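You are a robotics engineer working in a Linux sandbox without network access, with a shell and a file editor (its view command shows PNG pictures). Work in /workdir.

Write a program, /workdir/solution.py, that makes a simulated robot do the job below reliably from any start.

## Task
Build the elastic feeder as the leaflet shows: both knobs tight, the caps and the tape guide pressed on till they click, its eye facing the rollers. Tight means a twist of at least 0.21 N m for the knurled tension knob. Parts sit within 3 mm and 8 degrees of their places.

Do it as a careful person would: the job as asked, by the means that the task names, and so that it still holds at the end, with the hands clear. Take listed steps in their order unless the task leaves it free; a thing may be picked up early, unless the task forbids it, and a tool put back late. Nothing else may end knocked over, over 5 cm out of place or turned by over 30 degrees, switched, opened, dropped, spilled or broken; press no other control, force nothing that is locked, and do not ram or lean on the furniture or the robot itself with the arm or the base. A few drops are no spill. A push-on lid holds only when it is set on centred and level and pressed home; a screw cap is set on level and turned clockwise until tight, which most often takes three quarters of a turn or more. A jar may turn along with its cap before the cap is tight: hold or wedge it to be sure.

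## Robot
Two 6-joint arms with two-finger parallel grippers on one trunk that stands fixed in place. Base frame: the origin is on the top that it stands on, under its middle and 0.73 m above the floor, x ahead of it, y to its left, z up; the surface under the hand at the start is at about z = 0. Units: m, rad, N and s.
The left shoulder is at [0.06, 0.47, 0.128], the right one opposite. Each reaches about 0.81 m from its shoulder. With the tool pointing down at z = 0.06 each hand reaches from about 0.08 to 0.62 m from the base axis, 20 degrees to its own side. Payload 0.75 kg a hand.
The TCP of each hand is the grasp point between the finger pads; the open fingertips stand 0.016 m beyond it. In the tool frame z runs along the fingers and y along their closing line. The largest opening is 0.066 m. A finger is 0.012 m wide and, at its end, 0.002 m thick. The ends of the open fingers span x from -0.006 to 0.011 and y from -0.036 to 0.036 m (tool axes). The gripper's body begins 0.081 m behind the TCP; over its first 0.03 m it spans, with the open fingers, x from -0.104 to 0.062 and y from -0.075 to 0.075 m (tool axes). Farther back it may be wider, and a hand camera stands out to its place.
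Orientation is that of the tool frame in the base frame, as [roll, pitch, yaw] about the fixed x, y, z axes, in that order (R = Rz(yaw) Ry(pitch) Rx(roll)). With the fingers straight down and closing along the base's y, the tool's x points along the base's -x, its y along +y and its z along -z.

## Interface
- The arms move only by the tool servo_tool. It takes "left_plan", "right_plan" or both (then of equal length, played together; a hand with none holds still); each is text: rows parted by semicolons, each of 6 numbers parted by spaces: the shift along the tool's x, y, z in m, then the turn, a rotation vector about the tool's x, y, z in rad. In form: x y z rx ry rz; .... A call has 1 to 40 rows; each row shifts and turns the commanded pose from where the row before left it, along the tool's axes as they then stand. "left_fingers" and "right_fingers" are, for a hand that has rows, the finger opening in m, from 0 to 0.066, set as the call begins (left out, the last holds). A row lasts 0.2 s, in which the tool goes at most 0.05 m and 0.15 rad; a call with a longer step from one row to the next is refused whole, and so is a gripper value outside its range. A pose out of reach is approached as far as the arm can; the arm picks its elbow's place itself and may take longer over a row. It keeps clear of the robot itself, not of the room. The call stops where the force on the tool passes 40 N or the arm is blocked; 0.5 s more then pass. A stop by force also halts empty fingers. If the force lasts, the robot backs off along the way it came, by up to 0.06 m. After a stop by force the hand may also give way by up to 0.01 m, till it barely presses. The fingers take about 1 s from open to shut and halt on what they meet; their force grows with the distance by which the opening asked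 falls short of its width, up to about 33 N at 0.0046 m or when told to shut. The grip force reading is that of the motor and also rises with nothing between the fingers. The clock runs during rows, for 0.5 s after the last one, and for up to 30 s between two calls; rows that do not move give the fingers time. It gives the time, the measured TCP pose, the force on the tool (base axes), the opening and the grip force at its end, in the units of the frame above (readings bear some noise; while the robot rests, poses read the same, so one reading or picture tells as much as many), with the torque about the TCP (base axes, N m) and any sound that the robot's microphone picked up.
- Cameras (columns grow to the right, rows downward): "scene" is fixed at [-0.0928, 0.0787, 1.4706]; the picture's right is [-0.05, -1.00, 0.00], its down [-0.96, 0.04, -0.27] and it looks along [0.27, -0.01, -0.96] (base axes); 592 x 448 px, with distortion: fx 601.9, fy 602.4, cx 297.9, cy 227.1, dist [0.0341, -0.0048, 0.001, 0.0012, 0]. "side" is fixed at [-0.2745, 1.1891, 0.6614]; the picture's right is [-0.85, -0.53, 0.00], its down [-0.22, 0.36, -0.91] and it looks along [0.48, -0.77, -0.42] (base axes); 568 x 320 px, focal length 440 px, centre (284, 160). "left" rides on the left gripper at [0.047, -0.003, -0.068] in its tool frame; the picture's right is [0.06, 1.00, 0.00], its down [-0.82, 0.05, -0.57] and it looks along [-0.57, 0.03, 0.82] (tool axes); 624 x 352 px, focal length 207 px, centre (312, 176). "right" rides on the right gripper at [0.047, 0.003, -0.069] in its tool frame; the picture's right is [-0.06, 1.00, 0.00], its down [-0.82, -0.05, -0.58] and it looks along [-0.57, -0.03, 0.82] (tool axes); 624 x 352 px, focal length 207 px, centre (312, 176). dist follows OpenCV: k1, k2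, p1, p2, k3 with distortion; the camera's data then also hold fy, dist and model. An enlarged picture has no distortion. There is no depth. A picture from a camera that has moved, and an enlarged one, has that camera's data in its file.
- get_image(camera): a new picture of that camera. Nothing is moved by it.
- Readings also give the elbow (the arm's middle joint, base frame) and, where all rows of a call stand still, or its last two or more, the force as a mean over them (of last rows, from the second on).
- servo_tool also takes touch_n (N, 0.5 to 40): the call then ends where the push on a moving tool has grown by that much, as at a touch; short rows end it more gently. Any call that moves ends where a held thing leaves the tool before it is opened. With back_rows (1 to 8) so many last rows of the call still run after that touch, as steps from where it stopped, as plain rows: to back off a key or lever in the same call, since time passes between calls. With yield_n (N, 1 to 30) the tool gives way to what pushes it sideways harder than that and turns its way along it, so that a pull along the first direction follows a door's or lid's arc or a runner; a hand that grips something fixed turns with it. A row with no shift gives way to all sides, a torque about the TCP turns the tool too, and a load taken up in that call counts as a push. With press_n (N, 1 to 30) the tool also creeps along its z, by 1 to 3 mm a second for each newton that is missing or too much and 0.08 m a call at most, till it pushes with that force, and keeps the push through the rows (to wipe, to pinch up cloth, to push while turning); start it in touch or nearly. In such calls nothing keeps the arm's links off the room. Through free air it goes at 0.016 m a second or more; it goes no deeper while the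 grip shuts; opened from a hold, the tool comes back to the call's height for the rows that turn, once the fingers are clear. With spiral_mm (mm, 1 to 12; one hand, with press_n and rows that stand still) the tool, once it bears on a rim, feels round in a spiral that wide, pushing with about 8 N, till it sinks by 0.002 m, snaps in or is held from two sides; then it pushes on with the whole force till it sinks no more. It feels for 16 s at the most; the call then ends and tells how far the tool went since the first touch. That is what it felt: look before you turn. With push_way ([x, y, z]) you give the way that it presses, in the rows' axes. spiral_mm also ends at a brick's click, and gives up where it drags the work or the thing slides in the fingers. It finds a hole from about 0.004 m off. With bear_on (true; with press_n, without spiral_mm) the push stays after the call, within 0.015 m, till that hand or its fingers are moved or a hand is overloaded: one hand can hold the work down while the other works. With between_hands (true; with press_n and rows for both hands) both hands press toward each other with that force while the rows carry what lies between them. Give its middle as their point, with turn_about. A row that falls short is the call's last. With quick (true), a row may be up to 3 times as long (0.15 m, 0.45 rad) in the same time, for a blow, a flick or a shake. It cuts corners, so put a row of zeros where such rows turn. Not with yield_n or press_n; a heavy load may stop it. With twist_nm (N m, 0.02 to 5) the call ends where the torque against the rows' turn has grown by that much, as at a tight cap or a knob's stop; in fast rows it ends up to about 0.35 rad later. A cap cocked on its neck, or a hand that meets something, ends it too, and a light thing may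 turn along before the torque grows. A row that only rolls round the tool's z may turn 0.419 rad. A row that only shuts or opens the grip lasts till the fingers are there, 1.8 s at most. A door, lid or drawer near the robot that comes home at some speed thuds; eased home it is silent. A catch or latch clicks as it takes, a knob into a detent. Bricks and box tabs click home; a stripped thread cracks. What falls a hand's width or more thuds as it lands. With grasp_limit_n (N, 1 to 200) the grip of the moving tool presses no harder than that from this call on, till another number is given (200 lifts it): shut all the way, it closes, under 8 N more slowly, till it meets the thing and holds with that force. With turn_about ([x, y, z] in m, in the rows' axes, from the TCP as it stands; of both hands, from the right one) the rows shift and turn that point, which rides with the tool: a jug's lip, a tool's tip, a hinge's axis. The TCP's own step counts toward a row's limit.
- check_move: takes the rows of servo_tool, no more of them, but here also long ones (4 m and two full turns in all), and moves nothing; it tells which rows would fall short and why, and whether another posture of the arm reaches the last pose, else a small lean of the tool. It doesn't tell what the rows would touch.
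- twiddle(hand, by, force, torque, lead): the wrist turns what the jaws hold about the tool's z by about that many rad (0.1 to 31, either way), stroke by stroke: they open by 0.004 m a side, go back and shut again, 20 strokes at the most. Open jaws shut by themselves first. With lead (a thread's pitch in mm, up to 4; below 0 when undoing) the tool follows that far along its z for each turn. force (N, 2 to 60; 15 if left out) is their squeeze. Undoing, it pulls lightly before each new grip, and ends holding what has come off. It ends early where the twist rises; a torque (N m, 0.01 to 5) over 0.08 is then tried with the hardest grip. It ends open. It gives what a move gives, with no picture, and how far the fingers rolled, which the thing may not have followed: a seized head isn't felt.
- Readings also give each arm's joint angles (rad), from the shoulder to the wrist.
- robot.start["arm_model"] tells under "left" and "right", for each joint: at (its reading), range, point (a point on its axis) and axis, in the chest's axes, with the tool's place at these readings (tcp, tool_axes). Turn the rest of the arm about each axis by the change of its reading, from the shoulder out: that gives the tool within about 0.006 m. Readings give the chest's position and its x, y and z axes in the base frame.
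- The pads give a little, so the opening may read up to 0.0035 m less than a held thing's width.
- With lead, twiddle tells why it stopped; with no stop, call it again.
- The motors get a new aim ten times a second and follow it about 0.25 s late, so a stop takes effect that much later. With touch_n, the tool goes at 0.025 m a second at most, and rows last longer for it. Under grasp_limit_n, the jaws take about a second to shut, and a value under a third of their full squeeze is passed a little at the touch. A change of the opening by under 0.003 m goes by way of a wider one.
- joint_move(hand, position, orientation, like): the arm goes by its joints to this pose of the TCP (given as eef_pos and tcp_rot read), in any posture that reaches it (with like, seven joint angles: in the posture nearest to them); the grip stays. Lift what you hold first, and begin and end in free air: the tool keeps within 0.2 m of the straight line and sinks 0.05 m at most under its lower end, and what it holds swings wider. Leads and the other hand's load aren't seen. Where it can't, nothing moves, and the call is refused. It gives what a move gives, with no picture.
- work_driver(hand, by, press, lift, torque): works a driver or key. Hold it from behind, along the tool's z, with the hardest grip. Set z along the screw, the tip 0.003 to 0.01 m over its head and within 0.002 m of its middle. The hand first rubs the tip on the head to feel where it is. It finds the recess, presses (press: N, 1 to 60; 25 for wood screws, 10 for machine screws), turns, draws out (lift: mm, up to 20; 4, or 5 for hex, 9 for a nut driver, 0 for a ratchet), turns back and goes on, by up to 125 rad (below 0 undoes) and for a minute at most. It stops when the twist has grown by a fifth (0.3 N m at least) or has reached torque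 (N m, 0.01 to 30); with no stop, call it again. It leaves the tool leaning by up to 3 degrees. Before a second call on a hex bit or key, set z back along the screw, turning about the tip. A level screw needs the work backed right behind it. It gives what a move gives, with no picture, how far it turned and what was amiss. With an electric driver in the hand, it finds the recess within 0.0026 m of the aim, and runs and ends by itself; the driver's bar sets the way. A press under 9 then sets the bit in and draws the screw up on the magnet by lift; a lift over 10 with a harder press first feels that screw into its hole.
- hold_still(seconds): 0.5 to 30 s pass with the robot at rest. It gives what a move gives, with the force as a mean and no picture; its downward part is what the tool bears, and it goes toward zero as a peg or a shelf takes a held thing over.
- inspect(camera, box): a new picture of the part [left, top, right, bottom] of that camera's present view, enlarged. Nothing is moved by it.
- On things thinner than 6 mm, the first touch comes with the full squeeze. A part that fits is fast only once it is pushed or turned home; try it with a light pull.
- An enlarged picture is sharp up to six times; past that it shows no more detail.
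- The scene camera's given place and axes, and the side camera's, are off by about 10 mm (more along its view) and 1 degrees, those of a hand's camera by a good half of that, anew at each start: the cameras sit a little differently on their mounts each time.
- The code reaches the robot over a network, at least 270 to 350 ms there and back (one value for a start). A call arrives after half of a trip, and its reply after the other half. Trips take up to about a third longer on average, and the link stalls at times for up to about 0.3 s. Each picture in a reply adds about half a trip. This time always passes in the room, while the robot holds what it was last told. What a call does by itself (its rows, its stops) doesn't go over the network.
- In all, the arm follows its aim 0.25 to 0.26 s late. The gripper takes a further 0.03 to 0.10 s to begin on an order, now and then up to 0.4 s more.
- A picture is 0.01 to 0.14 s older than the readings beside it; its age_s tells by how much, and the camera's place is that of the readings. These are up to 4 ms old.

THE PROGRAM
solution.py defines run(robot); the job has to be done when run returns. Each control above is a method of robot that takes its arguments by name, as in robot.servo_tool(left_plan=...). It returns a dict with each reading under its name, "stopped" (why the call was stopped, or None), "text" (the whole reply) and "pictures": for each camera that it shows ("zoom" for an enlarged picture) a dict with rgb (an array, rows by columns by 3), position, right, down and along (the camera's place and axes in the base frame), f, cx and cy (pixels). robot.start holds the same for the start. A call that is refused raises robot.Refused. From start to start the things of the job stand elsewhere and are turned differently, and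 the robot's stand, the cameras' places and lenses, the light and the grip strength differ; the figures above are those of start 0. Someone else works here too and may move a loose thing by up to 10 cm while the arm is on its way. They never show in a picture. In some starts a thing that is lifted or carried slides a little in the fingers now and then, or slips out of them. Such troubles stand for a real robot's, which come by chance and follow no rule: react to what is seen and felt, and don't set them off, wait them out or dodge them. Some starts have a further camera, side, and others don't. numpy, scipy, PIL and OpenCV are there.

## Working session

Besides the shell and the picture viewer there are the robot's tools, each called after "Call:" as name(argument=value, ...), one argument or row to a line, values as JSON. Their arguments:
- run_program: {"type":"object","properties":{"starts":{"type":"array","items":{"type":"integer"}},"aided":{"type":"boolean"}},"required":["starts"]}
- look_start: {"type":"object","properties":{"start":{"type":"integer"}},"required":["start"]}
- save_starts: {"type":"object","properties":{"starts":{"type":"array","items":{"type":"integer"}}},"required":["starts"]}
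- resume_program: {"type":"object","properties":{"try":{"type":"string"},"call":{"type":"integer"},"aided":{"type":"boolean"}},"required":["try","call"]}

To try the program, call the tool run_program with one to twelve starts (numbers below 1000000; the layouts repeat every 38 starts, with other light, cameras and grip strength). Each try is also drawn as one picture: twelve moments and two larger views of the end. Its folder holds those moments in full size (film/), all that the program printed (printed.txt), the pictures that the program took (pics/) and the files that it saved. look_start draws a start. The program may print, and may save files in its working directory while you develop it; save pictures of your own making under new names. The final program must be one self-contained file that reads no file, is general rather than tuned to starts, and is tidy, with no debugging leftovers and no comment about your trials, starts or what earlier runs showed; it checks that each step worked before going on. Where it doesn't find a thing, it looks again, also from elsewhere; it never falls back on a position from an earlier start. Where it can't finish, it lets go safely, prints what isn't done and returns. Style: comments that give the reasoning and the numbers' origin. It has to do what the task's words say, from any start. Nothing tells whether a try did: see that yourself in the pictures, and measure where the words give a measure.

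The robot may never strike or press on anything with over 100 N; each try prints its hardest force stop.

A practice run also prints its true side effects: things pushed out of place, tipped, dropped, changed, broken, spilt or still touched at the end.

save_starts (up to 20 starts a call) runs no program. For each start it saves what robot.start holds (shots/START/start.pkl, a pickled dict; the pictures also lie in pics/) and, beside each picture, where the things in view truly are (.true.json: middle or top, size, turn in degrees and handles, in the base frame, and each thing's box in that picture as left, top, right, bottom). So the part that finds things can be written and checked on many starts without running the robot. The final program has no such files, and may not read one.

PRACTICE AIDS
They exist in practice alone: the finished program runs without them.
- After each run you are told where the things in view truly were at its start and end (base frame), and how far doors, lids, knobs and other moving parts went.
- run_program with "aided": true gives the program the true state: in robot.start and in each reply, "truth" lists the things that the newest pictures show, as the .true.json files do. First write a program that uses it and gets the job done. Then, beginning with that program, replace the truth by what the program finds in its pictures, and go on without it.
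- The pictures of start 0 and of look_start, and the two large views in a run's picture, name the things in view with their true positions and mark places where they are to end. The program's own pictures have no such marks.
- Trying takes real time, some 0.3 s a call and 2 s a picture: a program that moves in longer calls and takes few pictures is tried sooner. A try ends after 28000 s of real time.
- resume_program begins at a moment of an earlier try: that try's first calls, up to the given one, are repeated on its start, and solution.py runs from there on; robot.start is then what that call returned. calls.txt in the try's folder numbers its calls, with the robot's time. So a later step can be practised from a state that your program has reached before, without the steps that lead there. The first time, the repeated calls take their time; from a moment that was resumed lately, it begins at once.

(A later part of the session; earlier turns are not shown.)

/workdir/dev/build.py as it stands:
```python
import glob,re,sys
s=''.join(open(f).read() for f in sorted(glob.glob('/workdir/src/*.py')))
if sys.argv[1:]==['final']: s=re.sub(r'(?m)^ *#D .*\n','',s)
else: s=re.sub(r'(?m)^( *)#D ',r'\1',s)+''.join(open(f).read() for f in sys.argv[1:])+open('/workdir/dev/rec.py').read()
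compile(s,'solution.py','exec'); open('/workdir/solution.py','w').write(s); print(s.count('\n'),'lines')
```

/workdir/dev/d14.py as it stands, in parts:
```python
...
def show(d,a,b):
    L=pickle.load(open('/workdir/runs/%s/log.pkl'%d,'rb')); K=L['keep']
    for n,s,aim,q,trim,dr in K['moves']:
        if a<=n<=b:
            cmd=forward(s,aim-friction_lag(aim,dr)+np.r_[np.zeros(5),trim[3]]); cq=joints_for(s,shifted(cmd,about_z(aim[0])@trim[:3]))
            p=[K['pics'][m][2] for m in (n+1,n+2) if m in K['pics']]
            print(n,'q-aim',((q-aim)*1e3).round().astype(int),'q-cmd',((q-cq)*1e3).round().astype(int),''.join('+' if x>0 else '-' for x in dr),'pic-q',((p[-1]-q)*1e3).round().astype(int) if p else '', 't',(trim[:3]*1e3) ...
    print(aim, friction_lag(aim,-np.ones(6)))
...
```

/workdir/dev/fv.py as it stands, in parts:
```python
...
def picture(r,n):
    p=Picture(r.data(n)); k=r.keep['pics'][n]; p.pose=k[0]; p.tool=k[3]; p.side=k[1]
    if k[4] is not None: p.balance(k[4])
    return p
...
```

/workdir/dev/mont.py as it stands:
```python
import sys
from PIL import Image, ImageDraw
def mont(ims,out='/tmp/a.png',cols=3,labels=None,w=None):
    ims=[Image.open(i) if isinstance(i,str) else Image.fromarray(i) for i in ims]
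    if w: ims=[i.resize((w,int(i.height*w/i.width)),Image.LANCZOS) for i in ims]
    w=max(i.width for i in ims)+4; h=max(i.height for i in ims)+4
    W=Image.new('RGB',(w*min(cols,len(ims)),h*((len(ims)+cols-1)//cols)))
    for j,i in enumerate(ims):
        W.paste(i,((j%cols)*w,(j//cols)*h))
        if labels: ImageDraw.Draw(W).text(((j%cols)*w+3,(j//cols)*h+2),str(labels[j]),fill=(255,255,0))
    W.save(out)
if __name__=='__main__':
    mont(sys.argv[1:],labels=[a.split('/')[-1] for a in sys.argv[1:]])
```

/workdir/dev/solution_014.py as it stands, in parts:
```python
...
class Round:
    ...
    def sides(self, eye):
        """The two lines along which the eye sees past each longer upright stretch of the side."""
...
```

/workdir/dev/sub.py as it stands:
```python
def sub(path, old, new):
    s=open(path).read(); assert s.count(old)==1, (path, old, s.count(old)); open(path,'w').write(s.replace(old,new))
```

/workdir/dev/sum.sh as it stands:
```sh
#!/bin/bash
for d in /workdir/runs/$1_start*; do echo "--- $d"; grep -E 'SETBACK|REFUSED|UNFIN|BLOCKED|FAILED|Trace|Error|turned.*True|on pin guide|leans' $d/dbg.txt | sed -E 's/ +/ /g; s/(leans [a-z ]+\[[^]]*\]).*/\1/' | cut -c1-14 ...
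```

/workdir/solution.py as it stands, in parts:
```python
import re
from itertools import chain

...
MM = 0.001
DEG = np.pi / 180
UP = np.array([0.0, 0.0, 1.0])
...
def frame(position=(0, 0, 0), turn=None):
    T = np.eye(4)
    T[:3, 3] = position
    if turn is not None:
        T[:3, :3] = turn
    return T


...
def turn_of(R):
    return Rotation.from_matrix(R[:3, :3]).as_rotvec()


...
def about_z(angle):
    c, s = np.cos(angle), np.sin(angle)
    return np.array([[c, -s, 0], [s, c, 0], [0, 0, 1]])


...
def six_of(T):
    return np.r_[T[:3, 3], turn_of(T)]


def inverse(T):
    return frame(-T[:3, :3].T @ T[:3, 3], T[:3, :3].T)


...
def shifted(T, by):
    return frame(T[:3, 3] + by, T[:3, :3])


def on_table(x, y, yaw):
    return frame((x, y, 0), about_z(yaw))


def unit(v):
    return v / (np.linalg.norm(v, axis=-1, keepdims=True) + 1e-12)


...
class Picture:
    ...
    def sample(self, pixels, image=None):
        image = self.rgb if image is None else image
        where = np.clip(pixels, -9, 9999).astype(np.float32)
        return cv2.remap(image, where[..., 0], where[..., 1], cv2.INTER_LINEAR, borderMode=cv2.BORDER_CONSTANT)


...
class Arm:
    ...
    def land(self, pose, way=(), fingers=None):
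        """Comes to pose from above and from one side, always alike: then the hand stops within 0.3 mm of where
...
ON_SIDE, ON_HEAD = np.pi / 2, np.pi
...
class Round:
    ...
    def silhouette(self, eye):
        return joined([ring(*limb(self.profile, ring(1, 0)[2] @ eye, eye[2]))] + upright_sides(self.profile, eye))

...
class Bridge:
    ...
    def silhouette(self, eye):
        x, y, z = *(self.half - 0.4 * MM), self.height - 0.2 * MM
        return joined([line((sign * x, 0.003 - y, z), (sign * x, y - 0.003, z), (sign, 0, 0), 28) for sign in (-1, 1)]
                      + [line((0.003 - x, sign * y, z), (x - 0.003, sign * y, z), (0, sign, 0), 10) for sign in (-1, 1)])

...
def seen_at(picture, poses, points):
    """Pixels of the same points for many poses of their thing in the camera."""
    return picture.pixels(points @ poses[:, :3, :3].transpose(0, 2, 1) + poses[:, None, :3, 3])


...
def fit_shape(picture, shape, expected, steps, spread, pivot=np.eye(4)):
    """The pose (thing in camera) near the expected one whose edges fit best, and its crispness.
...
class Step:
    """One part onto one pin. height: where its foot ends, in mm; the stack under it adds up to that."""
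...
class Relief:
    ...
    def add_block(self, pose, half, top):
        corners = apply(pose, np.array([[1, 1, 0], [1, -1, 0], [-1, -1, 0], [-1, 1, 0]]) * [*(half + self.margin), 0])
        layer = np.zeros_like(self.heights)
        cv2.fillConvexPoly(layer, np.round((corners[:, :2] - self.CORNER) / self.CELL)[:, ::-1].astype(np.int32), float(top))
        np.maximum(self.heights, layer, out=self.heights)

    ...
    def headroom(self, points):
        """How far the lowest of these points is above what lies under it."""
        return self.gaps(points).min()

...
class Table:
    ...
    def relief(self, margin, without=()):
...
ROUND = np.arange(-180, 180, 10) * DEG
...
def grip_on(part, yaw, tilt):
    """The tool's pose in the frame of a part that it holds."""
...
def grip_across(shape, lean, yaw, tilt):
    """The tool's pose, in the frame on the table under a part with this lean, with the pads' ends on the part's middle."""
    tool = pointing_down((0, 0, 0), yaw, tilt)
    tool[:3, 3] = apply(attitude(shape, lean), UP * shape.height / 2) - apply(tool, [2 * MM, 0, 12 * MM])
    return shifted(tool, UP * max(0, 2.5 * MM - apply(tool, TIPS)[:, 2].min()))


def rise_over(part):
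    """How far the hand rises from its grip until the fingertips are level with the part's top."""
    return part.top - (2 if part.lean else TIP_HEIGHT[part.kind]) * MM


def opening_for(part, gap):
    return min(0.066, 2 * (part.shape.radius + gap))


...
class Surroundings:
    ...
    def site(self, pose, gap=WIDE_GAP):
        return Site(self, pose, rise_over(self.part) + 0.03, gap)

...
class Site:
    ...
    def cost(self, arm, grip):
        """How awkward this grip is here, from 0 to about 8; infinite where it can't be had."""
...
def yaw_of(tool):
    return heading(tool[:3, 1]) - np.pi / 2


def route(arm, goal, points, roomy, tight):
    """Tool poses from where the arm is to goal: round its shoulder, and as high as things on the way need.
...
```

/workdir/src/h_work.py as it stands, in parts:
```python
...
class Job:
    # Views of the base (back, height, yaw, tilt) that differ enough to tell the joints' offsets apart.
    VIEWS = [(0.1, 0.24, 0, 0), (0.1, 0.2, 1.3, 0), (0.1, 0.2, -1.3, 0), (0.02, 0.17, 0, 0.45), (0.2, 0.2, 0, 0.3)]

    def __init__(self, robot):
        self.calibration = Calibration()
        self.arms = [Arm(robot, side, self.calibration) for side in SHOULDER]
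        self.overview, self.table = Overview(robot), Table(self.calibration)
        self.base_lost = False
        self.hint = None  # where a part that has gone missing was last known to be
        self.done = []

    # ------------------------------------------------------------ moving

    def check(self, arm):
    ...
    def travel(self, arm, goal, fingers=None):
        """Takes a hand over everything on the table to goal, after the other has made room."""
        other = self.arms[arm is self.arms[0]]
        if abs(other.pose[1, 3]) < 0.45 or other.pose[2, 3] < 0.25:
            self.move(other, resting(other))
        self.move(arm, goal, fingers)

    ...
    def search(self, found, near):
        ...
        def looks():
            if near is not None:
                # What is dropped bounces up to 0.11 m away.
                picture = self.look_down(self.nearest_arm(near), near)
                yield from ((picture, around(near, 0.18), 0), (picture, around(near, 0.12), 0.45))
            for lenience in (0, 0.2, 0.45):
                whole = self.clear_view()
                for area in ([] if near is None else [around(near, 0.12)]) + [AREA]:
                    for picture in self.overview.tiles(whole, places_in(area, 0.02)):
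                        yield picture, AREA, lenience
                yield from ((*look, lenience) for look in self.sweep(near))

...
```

View /workdir/runs/027_start10/film.png

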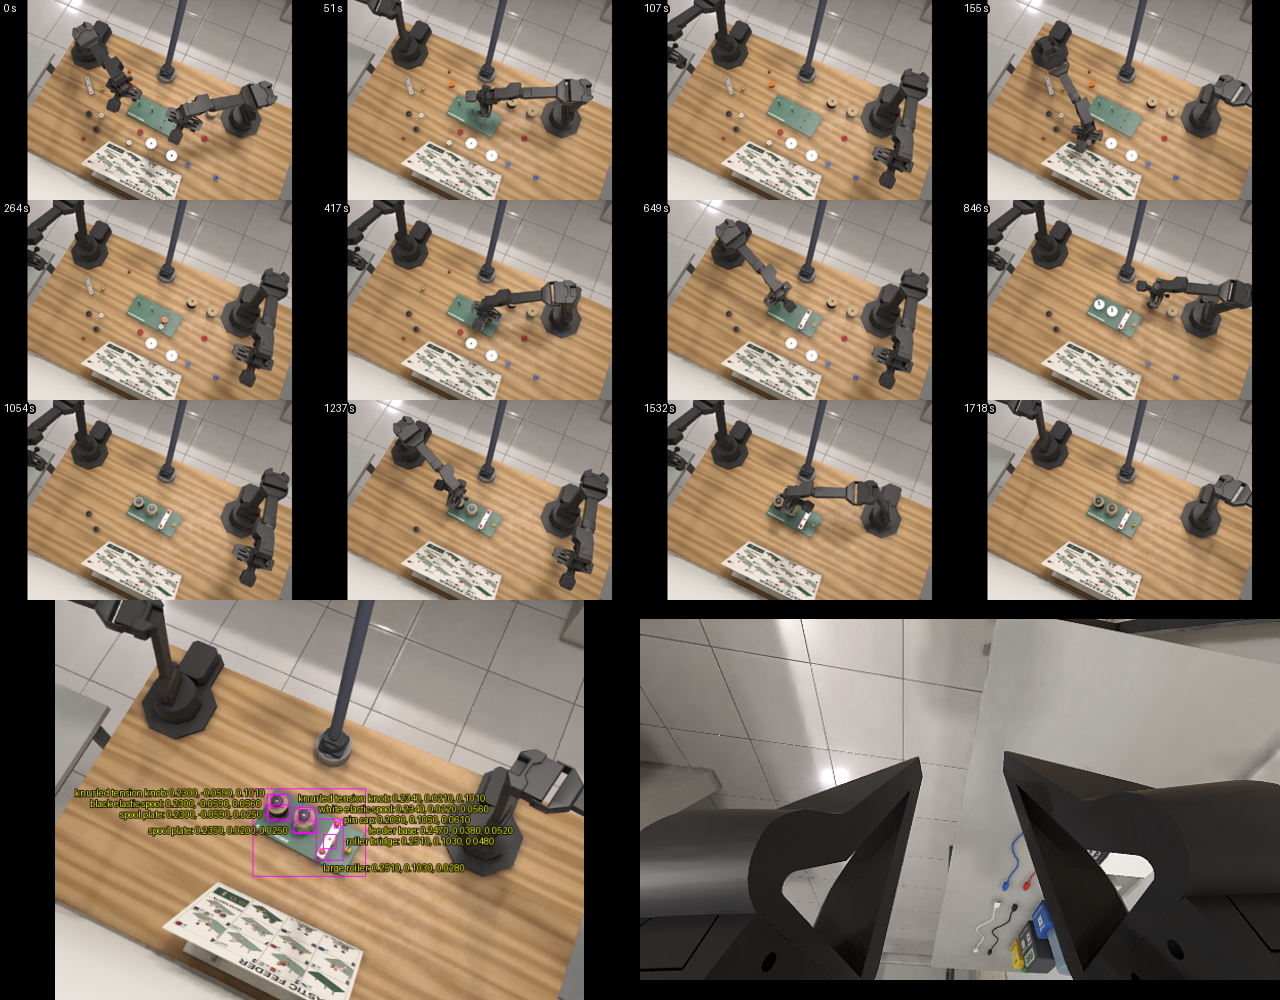

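```bash
cd /workdir && python - <<'E'
import pickle,sys,os,glob
print(sorted(os.listdir('runs/012_start0'))); print(sorted(glob.glob('runs/012_start0/pics/*zoom.png')))
E
cat dev/ld.py
```

```text
['calls.txt', 'dbg.txt', 'film', 'film.png', 'log.pkl', 'pics', 'printed.txt', 'solution.py']
['runs/012_start0/pics/008_zoom.png', 'runs/012_start0/pics/009_zoom.png', 'runs/012_start0/pics/010_zoom.png', 'runs/012_start0/pics/011_zoom.png', 'runs/012_start0/pics/012_zoom.png', 'runs/012_start0/pics/013_zoom.png', 'runs/012_start0/pics/039_zoom.png']
import sys,pickle,glob,os; sys.path.insert(0,'/workdir/dev'); sys.path.insert(0,'/workdir')
os.environ.setdefault("OPENBLAS_NUM_THREADS","1")
import numpy as np, cv2
cv2.setNumThreads(1)
import ctypes; _l=ctypes.CDLL("libc.so.6"); _l.mallopt(-3,1<<25); _l.mallopt(-1,1<<30)
from PIL import Image
from mont import mont
np.set_printoptions(precision=4,suppress=True,linewidth=200)
def src(*names):
    g={}
    exec(''.join(open(f).read() for f in sorted(glob.glob('/workdir/src/*.py')) if not names or os.path.basename(f)[0] in names),g); return g
class Run:
    def __init__(s,d):
        s.d=d if os.path.isdir(d) else glob.glob('/workdir/runs/'+d)[0]; L=pickle.load(open(s.d+'/log.pkl','rb')); s.start,s.calls,s.keep=L['start'],L['calls'],L['keep']
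        s.files={}
        fs=[f for f in sorted(glob.glob(s.d+'/pics/*.png'),key=lambda f:int(os.path.basename(f).split('_')[0])) if int(os.path.basename(f).split('_')[0])>0]
        idx=[i+1 for i,c in enumerate(s.calls) if isinstance(c[2],dict) and c[2].get('pictures')]
        fs=fs[len(fs)-len(idx):]
        s.files=dict(zip(idx,fs))
    def data(s,n):
        d=dict(list(s.calls[n-1][2]['pictures'].values())[0]); d['rgb']=np.array(Image.open(s.files[n]).convert('RGB')); return d
```

View /workdir/runs/012_start0/pics/039_zoom.png

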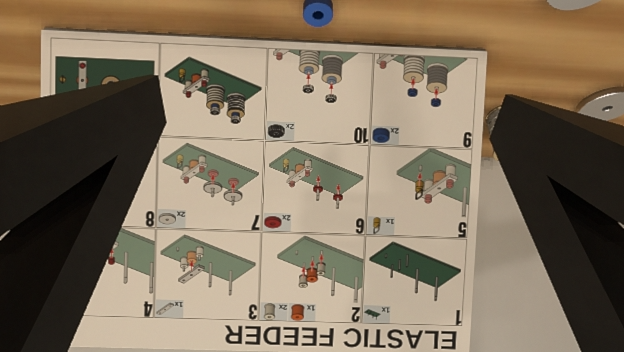

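```bash
cd /workdir && dev/sum.sh 024; dev/sum.sh 027; cat dev/lg.sh
```

```text
--- /workdir/runs/024_start11
[239] SETBACK things lie otherwise than planned
[272] on pin guide [ 0.1 -0. 0.5] yaw 0.0 0.61
[318] measure pad FAILED 0.04
[318] SETBACK the pad isn't where it was seen
[464] SETBACK the black spool on the outer spindle isn't down
[734] turned 38.43 True [0.22 0.3 0.39 0.47]
[866] turned 38.44 True [0.22 0.22 0.29 0.35 0.41 0.49]
snaps: 3
--- /workdir/runs/024_start15
[78] entered small roller -1.5 BLOCKED
[98] entered small roller 0.0 BLOCKED
[101] SETBACK the small roller won't go onto the pin
[388] on pin guide [ 0.1 -0. -0.7] yaw 0.0 0.55
[840] turned 38.49 True [0.17 0.15 0.2 0.27 0.29 0.32 0.44]
[1011] turned 38.86 True [0.18 0.22 0.25 0.32 0.22 0.45 0.19 0.33]
snaps: 3
--- /workdir/runs/024_start18
[245] SETBACK things lie otherwise than planned
[273] on pin guide [ 0.4 -0.3 1. ] yaw -3.0 0.62
[785] turned 38.53 True [0.27 0.27 0.37 0.42]
[1000] turned 38.18 True [0.33 0.32 0.43]
snaps: 3
--- /workdir/runs/024_start6
[289] on pin guide [ 0.1 -0.2 0. ] yaw 0.0 0.59
[352] entered pad -1.7 BLOCKED
[751] turned 39.07 True [0.24 0.27 0.33 0.33 0.28 0.16 0.22 0.25 0.39 0.43]
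[875] turned 38.57 True [0.23 0.24 0.28 0.33 0.39 0.41]
snaps: 3
--- /workdir/runs/024_start9
[88] entered small roller 0.4 BLOCKED
[98] entered small roller 0.3 BLOCKED
[101] SETBACK the small roller won't go onto the pin
[182] SETBACK the small roller has gone
[371] SETBACK things lie otherwise than planned
[407] on pin guide [0.1 0.1 0.3] yaw -0.0 0.57
[833] turned 38.52 True [0.23 0.27 0.3 0.35 0.42]
[991] turned 39.18 True [0.26 0.32 0.33 0.37 0.29 0.23 0.2 0.29 0.33 0.46]
snaps: 3
--- /workdir/runs/027_start10
[193] leans bridge [0.9]
[294] SETBACK things lie otherwise than planned
[325] leans guide [0.55, 0.43]
[348] on pin guide [0.2 0.1 0.6] yaw 1.5 0.6
[553] entered spool 0.0 BLOCKED
[767] turned 38.56 True [0.19 0.24 0.31 0.35 0.29 0.25 0.39 0.47]
[899] turned 38.32 True [0.14 0.13 0.14 0.19 0.24 0.27 0.34 0.42 0.51]
snaps: 3
--- /workdir/runs/027_start12
[273] on pin guide [ 0.1 0. -0.4] yaw 1.5 0.61
[572] leans knob [0.56, 0.37, 0.32]
[683] turned 38.38 True [0.22 0.27 0.28 0.37 0.43]
[720] leans knob [0.63, 0.37, 0.33]
[829] turned 38.52 True [0.21 0.25 0.18 0.15 0.24 0.33 0.36 0.43]
snaps: 3
--- /workdir/runs/027_start13
[59] SETBACK the small roller has gone
[65] leans small roller [0.82, 0.37]
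[271] on pin guide [ 0.1 -0.1 0.5] yaw 0.0 0.62
[715] turned 38.37 True [0.31 0.32 0.39 0.41]
[842] turned 38.43 True [0.24 0.25 0.34 0.35 0.42]
snaps: 3
--- /workdir/runs/027_start14
[263] SETBACK no hand can take the guide
[267] SETBACK things lie otherwise than planned
[308] on pin guide [0. 0. 0.2] yaw 0.0 0.66
[612] leans knob [0.63, 0.37, 0.34]
[727] turned 38.37 True [0.28 0.32 0.43 0.46]
[855] turned 38.51 True [0.25 0.33 0.34 0.41]
snaps: 3
--- /workdir/runs/027_start16
[160] entered small roller -0.7 BLOCKED
[198] SETBACK the fingers don't get down round the bridge
[355] entered guide 1.6 BLOCKED
[377] entered guide 2.3 BLOCKED
[391] entered guide 2.2 BLOCKED
[394] SETBACK the guide won't go onto the pin
[414] leans guide [0.57, 0.48]
[446] on pin guide [-0.7 -0. 3.7] yaw -0.0 0.61
[447] SETBACK the guide on the end pin isn't down
[452] on pin guide [ 0.2 -0.1 1.6] yaw 3.0 0.59
[463] on pin guide [ 0.2 -0.1 1.1] yaw 1.5 0.55
[511] leans pad [0.14, 0.33]
[511] measure pad FAILED 0.33
[511] SETBACK the pad isn't where it was seen
[520] leans pad [0.81, 0.24]
[909] turned 38.32 True [0.14 0.14 0.14 0.2 0.22 0.22 0.33 0.39 0.43]
[947] leans knob [0.71, 0.35, 0.44]
[1074] turned 38.64 True [0.28 0.3 0.39 0.43]
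snaps: 4
--- /workdir/runs/027_start19
[282] on pin guide [ 0. -0.1 0.4] yaw 1.5 0.61
[332] leans pad [0.11, 0.3]
[332] measure pad FAILED 0.3
[332] SETBACK the pad isn't where it was seen
[343] leans pad [0.78, 0.25]
[604] leans knob [0.69, 0.39, 0.37]
[726] turned 38.82 True [0.21 0.27 0.31 0.28 0.29 0.32 0.24 0.34 0.26 0.13]
[883] turned 39.22 True [0.21 0.14 0.2 0.24 0.25 0.26 0.23 0.22 0.22 0.28 0.18 0.46]
snaps: 3
#!/bin/bash
# lg.sh run from to [nomoves]
awk -F'[][]' -v a=$2 -v b=$3 '$2>=a && $2<=b' /workdir/runs/$1/dbg.txt | { [ -n "$4" ] && grep -vE "$4" || cat; } | cut -c1-135 | sed -E 's/ +/ /g; s/\[ /[/g; s/ \]/]/g'
```

```bash
cd /workdir && cp solution.py dev/solution_027.py && python dev/build.py final && awk '{l=length($0); if(l>140)a++; else if(l>130)b++; else if(l>120)c++} END{print a,b,c}' solution.py; awk 'length($0)>130{print FILENAME":"FNR": "$0}' src/*.py | grep -v '#D ' | sed -E 's/: +/: /'; python dev/undef.py; python -m pyflakes solution.py 2>&1 | head
```

```text
2175 lines
4 16 50
src/d_shapes.py:103: for ends in (((0, -7, 42.6), (0, 7, 42.6)), ((0, -7, 25.2), (0, 7, 25.2)), ((0, 11, 29), (0, 11, 39)), ((0, -11, 29), (0, -11, 39))):
src/d_shapes.py:140: return corners[:2] + [(radius, flange), (waist, flange + 0.8), (waist, height - flange - 0.8), (radius, height - flange)] + corners[2:]
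src/d_shapes.py:186: score -= picture.sample(seen_at(picture, poses, points + outward * 3.5 * MM), colour).mean(1) * (0.3 if shape.colour == "card" else 1)
src/d_shapes.py:189: unlike = picture.sample(face, picture.tint).mean(1) - picture.sample(seen_at(picture, poses, shape.bores), picture.tint).mean(1)
src/f_table.py:32: Step("bridge", "middle pin", 43), Step("cap", "front pin", 52), Step("cap", "back pin", 52), Step("guide", "end pin", 13),
src/f_table.py:124: return tuple(np.clip(np.round((points[:, :2] - self.CORNER) / self.CELL).astype(int), 0, np.array(self.heights.shape) - 1).T)
src/f_table.py:134: return self.headroom(point + unit(eye - point) * np.arange(0, min(0.6, np.linalg.norm(eye - point)), self.CELL)[:, None]) < 0
src/f_table.py:152: FINGER = [(16, -3, 8, 3), (8, -6, 11, 6), (0, -8, 13, 10), (-10, -11, 16, 14), (-20, -14, 19, 18), (-40, -22, 25, 26), (-60, -25, 25, 26)]
src/f_table.py:210: relief.add_block(self.leaflet @ frame((0.15 + front / 2, 0, 0)), np.array([0.15 - front / 2, half + 5 * MM]), high * (share + 1 / 12))
src/g_plan.py:113: return (np.inf, 6, 2, 0.5, 0)[room] + 8 * max(0, 0.25 - spare) + 6 * max(0, q[0, 2] - 2.5) + 0.1 * abs(q[0, 5]) + 2 * mishaps
src/g_plan.py:152: grips = [grip_across(shape, self.part.lean, turn, tilt) for turn in ([yaw] if self.part.lean == ON_SIDE else ROUND)]
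src/g_plan.py:156: for target in [surroundings.site(on_table(*spot[:2], turn)) for spot in spots for turn in ROUND[::2] if taking < self.cost]:
src/h_work.py:74: arm.land(goal, route(arm, goal, points, *(self.table.relief(margin, [arm.load]) for margin in (15 * MM, 2 * MM))), fingers)
src/h_work.py:95: for arm in self.arms for angle, reach in ((0.3, 0.34), (0.2, 0.56), (-0.3, 0.56), (-0.5, 0.3), (-0.75, 0.56), (-1.2, 0.45))]
src/h_work.py:159: if np.linalg.norm((whole.pose @ pose - self.calibration.base)[:3, 3]) < 0.06 and np.linalg.norm(turn_of(correction)) < 6 * DEG:
src/h_work.py:230: near = [0.4 * MM, 0.4 * MM, 1 * MM, 0.008, 0.015, 0.01] if part.crispness else [1 * MM, 2 * MM, 0.6 * MM, 0.01, 0.015, 0.03]
src/h_work.py:237: pose, score = fit_shape(picture, part.shape, tool @ inverse(grip), steps, np.r_[spread[:5], spread[5] * (part.kind == "bridge")],
src/h_work.py:311: self.travel(arm, shifted(part.pose @ carry.grip, UP * max(rise_over(part) + 0.03, 0.065)), opening_for(part, carry.source.gap))
src/h_work.py:319: if site.cost(arm, carry.grip) > carry.source.cost(arm, carry.grip) + 2.5 or abs(six_of(inverse(planned) @ part.pose)[5]) > 0.3:
src/h_work.py:368: for grip, surcharge in ((frame(turn=about_z(yaw)) @ arm.grip, 0), (grip_on(part, yaw + yaw_of(arm.grip), 0), 10))]
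undefined set()
attrs ['Refused', 'all', 'any', 'append', 'as_euler', 'as_matrix', 'as_rotvec', 'astype', 'copy', 'default_rng', 'findall', 'from_euler', 'from_matrix', 'from_rotvec', 'get', 'get_image', 'inspect', 'inv', 'items', 'join', 'joint_move', 'max', 'mean', 'min', 'norm', 'reduce', 'remove', 'reshape', 'round', 'servo_tool', 'solve', 'sort', 'sum', 'svd', 'tolist', 'transpose', 'values']
unused []
python3.13: No module named pyflakes
```

```bash
cd /workdir && cat dev/sub.py && cat > dev/tidy1.py <<'EOF'
exec(open('dev/sub.py').read())
A,B,C,D,E,F,G,H=['src/'+n+'.py' for n in 'a_geom b_base c_arm d_shapes e_find f_table g_plan h_work'.split()]
sub(A,'import re\nfrom itertools','''"""Builds the elastic feeder in the leaflet's order, with two arms and their cameras.

The arms' readings are off by degrees and their joints stick, while a bore is only 0.5 mm wider in radius than its pin.
So each arm is first calibrated against the feeder's base, and before a part goes onto its pin, the part and the base are
measured by the same hand camera, so that what is left of that camera's error cancels. Each part is seen to be down
before the next is fetched, the caps and the guide are heard to click, and the knobs are turned until their twist is felt.
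Whatever goes wrong raises a Setback: the hands are freed, and the step is tried again from what the cameras then show.

Lengths are in m and angles in rad unless a comment says otherwise; poses are in the robot's base frame.
"""
import re
from itertools''')
sub(D,'''        for ends in (((0, -7, 42.6), (0, 7, 42.6)), ((0, -7, 25.2), (0, 7, 25.2)), ((0, 11, 29), (0, 11, 39)), ((0, -11, 29), (0, -11, 39))):
''','''        # The eye's four straight stretches in mm: its top, its bottom and its two sides.
        for ends in (((0, -7, 42.6), (0, 7, 42.6)), ((0, -7, 25.2), (0, 7, 25.2)),
                     ((0, 11, 29), (0, 11, 39)), ((0, -11, 29), (0, -11, 39))):
''')
sub(D,'''    return corners[:2] + [(radius, flange), (waist, flange + 0.8), (waist, height - flange - 0.8), (radius, height - flange)] + corners[2:]
''','''    groove = [(radius, flange), (waist, flange + 0.8), (waist, height - flange - 0.8), (radius, height - flange)]
    return corners[:2] + groove + corners[2:]
''')
sub(D,'''    score -= picture.sample(seen_at(picture, poses, points + outward * 3.5 * MM), colour).mean(1) * (0.3 if shape.colour == "card" else 1)
''','''    # The colour should end at the silhouette. Card is so like the wood that for it the bore counts more.
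    beside = picture.sample(seen_at(picture, poses, points + outward * 3.5 * MM), colour).mean(1)
    score -= beside * (0.3 if shape.colour == "card" else 1)
''')
sub(D,'''        unlike = picture.sample(face, picture.tint).mean(1) - picture.sample(seen_at(picture, poses, shape.bores), picture.tint).mean(1)
        score -= (0.8 if shape.colour == "card" else 0.4) * np.clip(1 - np.linalg.norm(unlike, axis=1) / 0.35, 0, 1)
''','''        top, bore = (picture.sample(at, picture.tint).mean(1) for at in (face, seen_at(picture, poses, shape.bores)))
        score -= (0.8 if shape.colour == "card" else 0.4) * np.clip(1 - np.linalg.norm(top - bore, axis=1) / 0.35, 0, 1)
''')
sub(F,'''         Step("bridge", "middle pin", 43), Step("cap", "front pin", 52), Step("cap", "back pin", 52), Step("guide", "end pin", 13),
''','''         Step("bridge", "middle pin", 43),
         Step("cap", "front pin", 52), Step("cap", "back pin", 52),
         Step("guide", "end pin", 13),
''')
sub(F,'''        return tuple(np.clip(np.round((points[:, :2] - self.CORNER) / self.CELL).astype(int), 0, np.array(self.heights.shape) - 1).T)
''','''        cells = np.round((points[:, :2] - self.CORNER) / self.CELL).astype(int)
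        return tuple(np.clip(cells, 0, np.array(self.heights.shape) - 1).T)
''')
sub(F,'''        return self.headroom(point + unit(eye - point) * np.arange(0, min(0.6, np.linalg.norm(eye - point)), self.CELL)[:, None]) < 0
''','''        along = np.arange(0, min(0.6, np.linalg.norm(eye - point)), self.CELL)
        return self.headroom(point + unit(eye - point) * along[:, None]) < 0
''')
sub(F,'''FINGER = [(16, -3, 8, 3), (8, -6, 11, 6), (0, -8, 13, 10), (-10, -11, 16, 14), (-20, -14, 19, 18), (-40, -22, 25, 26), (-60, -25, 25, 26)]
''','''FINGER = [(16, -3, 8, 3), (8, -6, 11, 6), (0, -8, 13, 10), (-10, -11, 16, 14), (-20, -14, 19, 18),
          (-40, -22, 25, 26), (-60, -25, 25, 26)]
''')
sub(F,'''                relief.add_block(self.leaflet @ frame((0.15 + front / 2, 0, 0)), np.array([0.15 - front / 2, half + 5 * MM]), high * (share + 1 / 12))
''','''                relief.add_block(self.leaflet @ frame((0.15 + front / 2, 0, 0)), np.array([0.15 - front / 2, half + 5 * MM]),
                                 high * (share + 1 / 12))
''')
sub(G,'''        return (np.inf, 6, 2, 0.5, 0)[room] + 8 * max(0, 0.25 - spare) + 6 * max(0, q[0, 2] - 2.5) + 0.1 * abs(q[0, 5]) + 2 * mishaps
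''','''        # Joints near their limits leave no room for corrections, and neither does a tightly folded elbow.
        posture = 8 * max(0, 0.25 - spare) + 6 * max(0, q[0, 2] - 2.5) + 0.1 * abs(q[0, 5])
        return (np.inf, 6, 2, 0.5, 0)[room] + posture + 2 * mishaps
''')
sub(G,'''                grips = [grip_across(shape, self.part.lean, turn, tilt) for turn in ([yaw] if self.part.lean == ON_SIDE else ROUND)]
                grip = min(grips, key=lambda grip: self.source.cost(arm, grip))
''','''                turns = [yaw] if self.part.lean == ON_SIDE else ROUND
                grips = [grip_across(shape, self.part.lean, turn, tilt) for turn in turns]
                grip = min(grips, key=lambda grip: self.source.cost(arm, grip))
''')
sub(G,'''                for target in [surroundings.site(on_table(*spot[:2], turn)) for spot in spots for turn in ROUND[::2] if taking < self.cost]:
''','''                if taking >= self.cost:
                    continue
                for target in [surroundings.site(on_table(*spot[:2], turn)) for spot in spots for turn in ROUND[::2]]:
''')
sub(H,'''        arm.land(goal, route(arm, goal, points, *(self.table.relief(margin, [arm.load]) for margin in (15 * MM, 2 * MM))), fingers)
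''','''        roomy, tight = (self.table.relief(margin, [arm.load]) for margin in (15 * MM, 2 * MM))
        arm.land(goal, route(arm, goal, points, roomy, tight), fingers)
''')
sub(H,'''                 for arm in self.arms for angle, reach in ((0.3, 0.34), (0.2, 0.56), (-0.3, 0.56), (-0.5, 0.3), (-0.75, 0.56), (-1.2, 0.45))]
''','''                 for arm in self.arms for angle, reach in self.SPOTS]
''')
sub(H,'''(0.2, 0.2, 0, 0.3)]

''','''(0.2, 0.2, 0, 0.3)]
    # Spots (angle outward and distance from a shoulder) whose views together cover all that the arm can reach.
    SPOTS = [(0.3, 0.34), (0.2, 0.56), (-0.3, 0.56), (-0.5, 0.3), (-0.75, 0.56), (-1.2, 0.45)]

''')
sub(H,'''            if np.linalg.norm((whole.pose @ pose - self.calibration.base)[:3, 3]) < 0.06 and np.linalg.norm(turn_of(correction)) < 6 * DEG:
''','''            shift = np.linalg.norm((whole.pose @ pose - self.calibration.base)[:3, 3])
            if shift < 0.06 and np.linalg.norm(turn_of(correction)) < 6 * DEG:
''')
sub(H,'''        near = [0.4 * MM, 0.4 * MM, 1 * MM, 0.008, 0.015, 0.01] if part.crispness else [1 * MM, 2 * MM, 0.6 * MM, 0.01, 0.015, 0.03]
        far = [0.01, near[1], 0.01, near[3], 0.5, near[5]]
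''','''        if part.crispness:
            near = [0.4 * MM, 0.4 * MM, 1 * MM, 0.008, 0.015, 0.01 * (part.kind == "bridge")]
        else:
            near = [1 * MM, 2 * MM, 0.6 * MM, 0.01, 0.015, 0.03 * (part.kind == "bridge")]
        far = [0.01, near[1], 0.01, near[3], 0.5, near[5]]
''')
sub(H,'''            pose, score = fit_shape(picture, part.shape, tool @ inverse(grip), steps, np.r_[spread[:5], spread[5] * (part.kind == "bridge")],
                                    pivot=grip @ frame((0, 0, 8 * MM)))
''','''            pose, score = fit_shape(picture, part.shape, tool @ inverse(grip), steps, spread, grip @ frame((0, 0, 8 * MM)))
''')
sub(H,'''        self.travel(arm, shifted(part.pose @ carry.grip, UP * max(rise_over(part) + 0.03, 0.065)), opening_for(part, carry.source.gap))
''','''        above = shifted(part.pose @ carry.grip, UP * max(rise_over(part) + 0.03, 0.065))
        self.travel(arm, above, opening_for(part, carry.source.gap))
''')
sub(H,'''        if site.cost(arm, carry.grip) > carry.source.cost(arm, carry.grip) + 2.5 or abs(six_of(inverse(planned) @ part.pose)[5]) > 0.3:
''','''        turned = abs(turn_of(inverse(planned) @ part.pose)[2])
        if site.cost(arm, carry.grip) > carry.source.cost(arm, carry.grip) + 2.5 or turned > 0.3:
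''')
sub(H,'''                   for grip, surcharge in ((frame(turn=about_z(yaw)) @ arm.grip, 0), (grip_on(part, yaw + yaw_of(arm.grip), 0), 10))]
''','''                   for grip, surcharge in ((frame(turn=about_z(yaw)) @ arm.grip, 0),
                                           (grip_on(part, yaw + yaw_of(arm.grip), 0), 10))]
''')
sub(H,'''                # What is dropped bounces up to 0.11 m away.
''','''                # A part may have been moved by 0.1 m, and one that is dropped can bounce about as far.
''')
EOF
python dev/tidy1.py && python dev/undef.py | head -1 && python dev/build.py final && awk 'length($0)>130' solution.py | wc -l; sed -n 600,662p src/h_work.py | head -5; grep -n -iE "start[s ]|trial|run[s ]|earlier|tried" solution.py | grep '#' | head -20
```

```text
def sub(path, old, new):
    s=open(path).read(); assert s.count(old)==1, (path, old, s.count(old)); open(path,'w').write(s.replace(old,new))
undefined set()
2210 lines
0
                return False
            part, base = arm.load, self.thread(arm, step)
            self.confirm(arm, part, self.press(arm, step, base))
        elif step.kind != "knob":
            arm, base = self.retake(part)
1076:        # Where its foot comes to rest: a knob sinks only 3.2 mm, to the start of its thread.
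1420:        # What has gone wrong from one side is better tried from another.
```

```bash
cd /workdir && python dev/build.py && rm -rf src_v7 && cp -r src src_v7
```

```text
2278 lines
```

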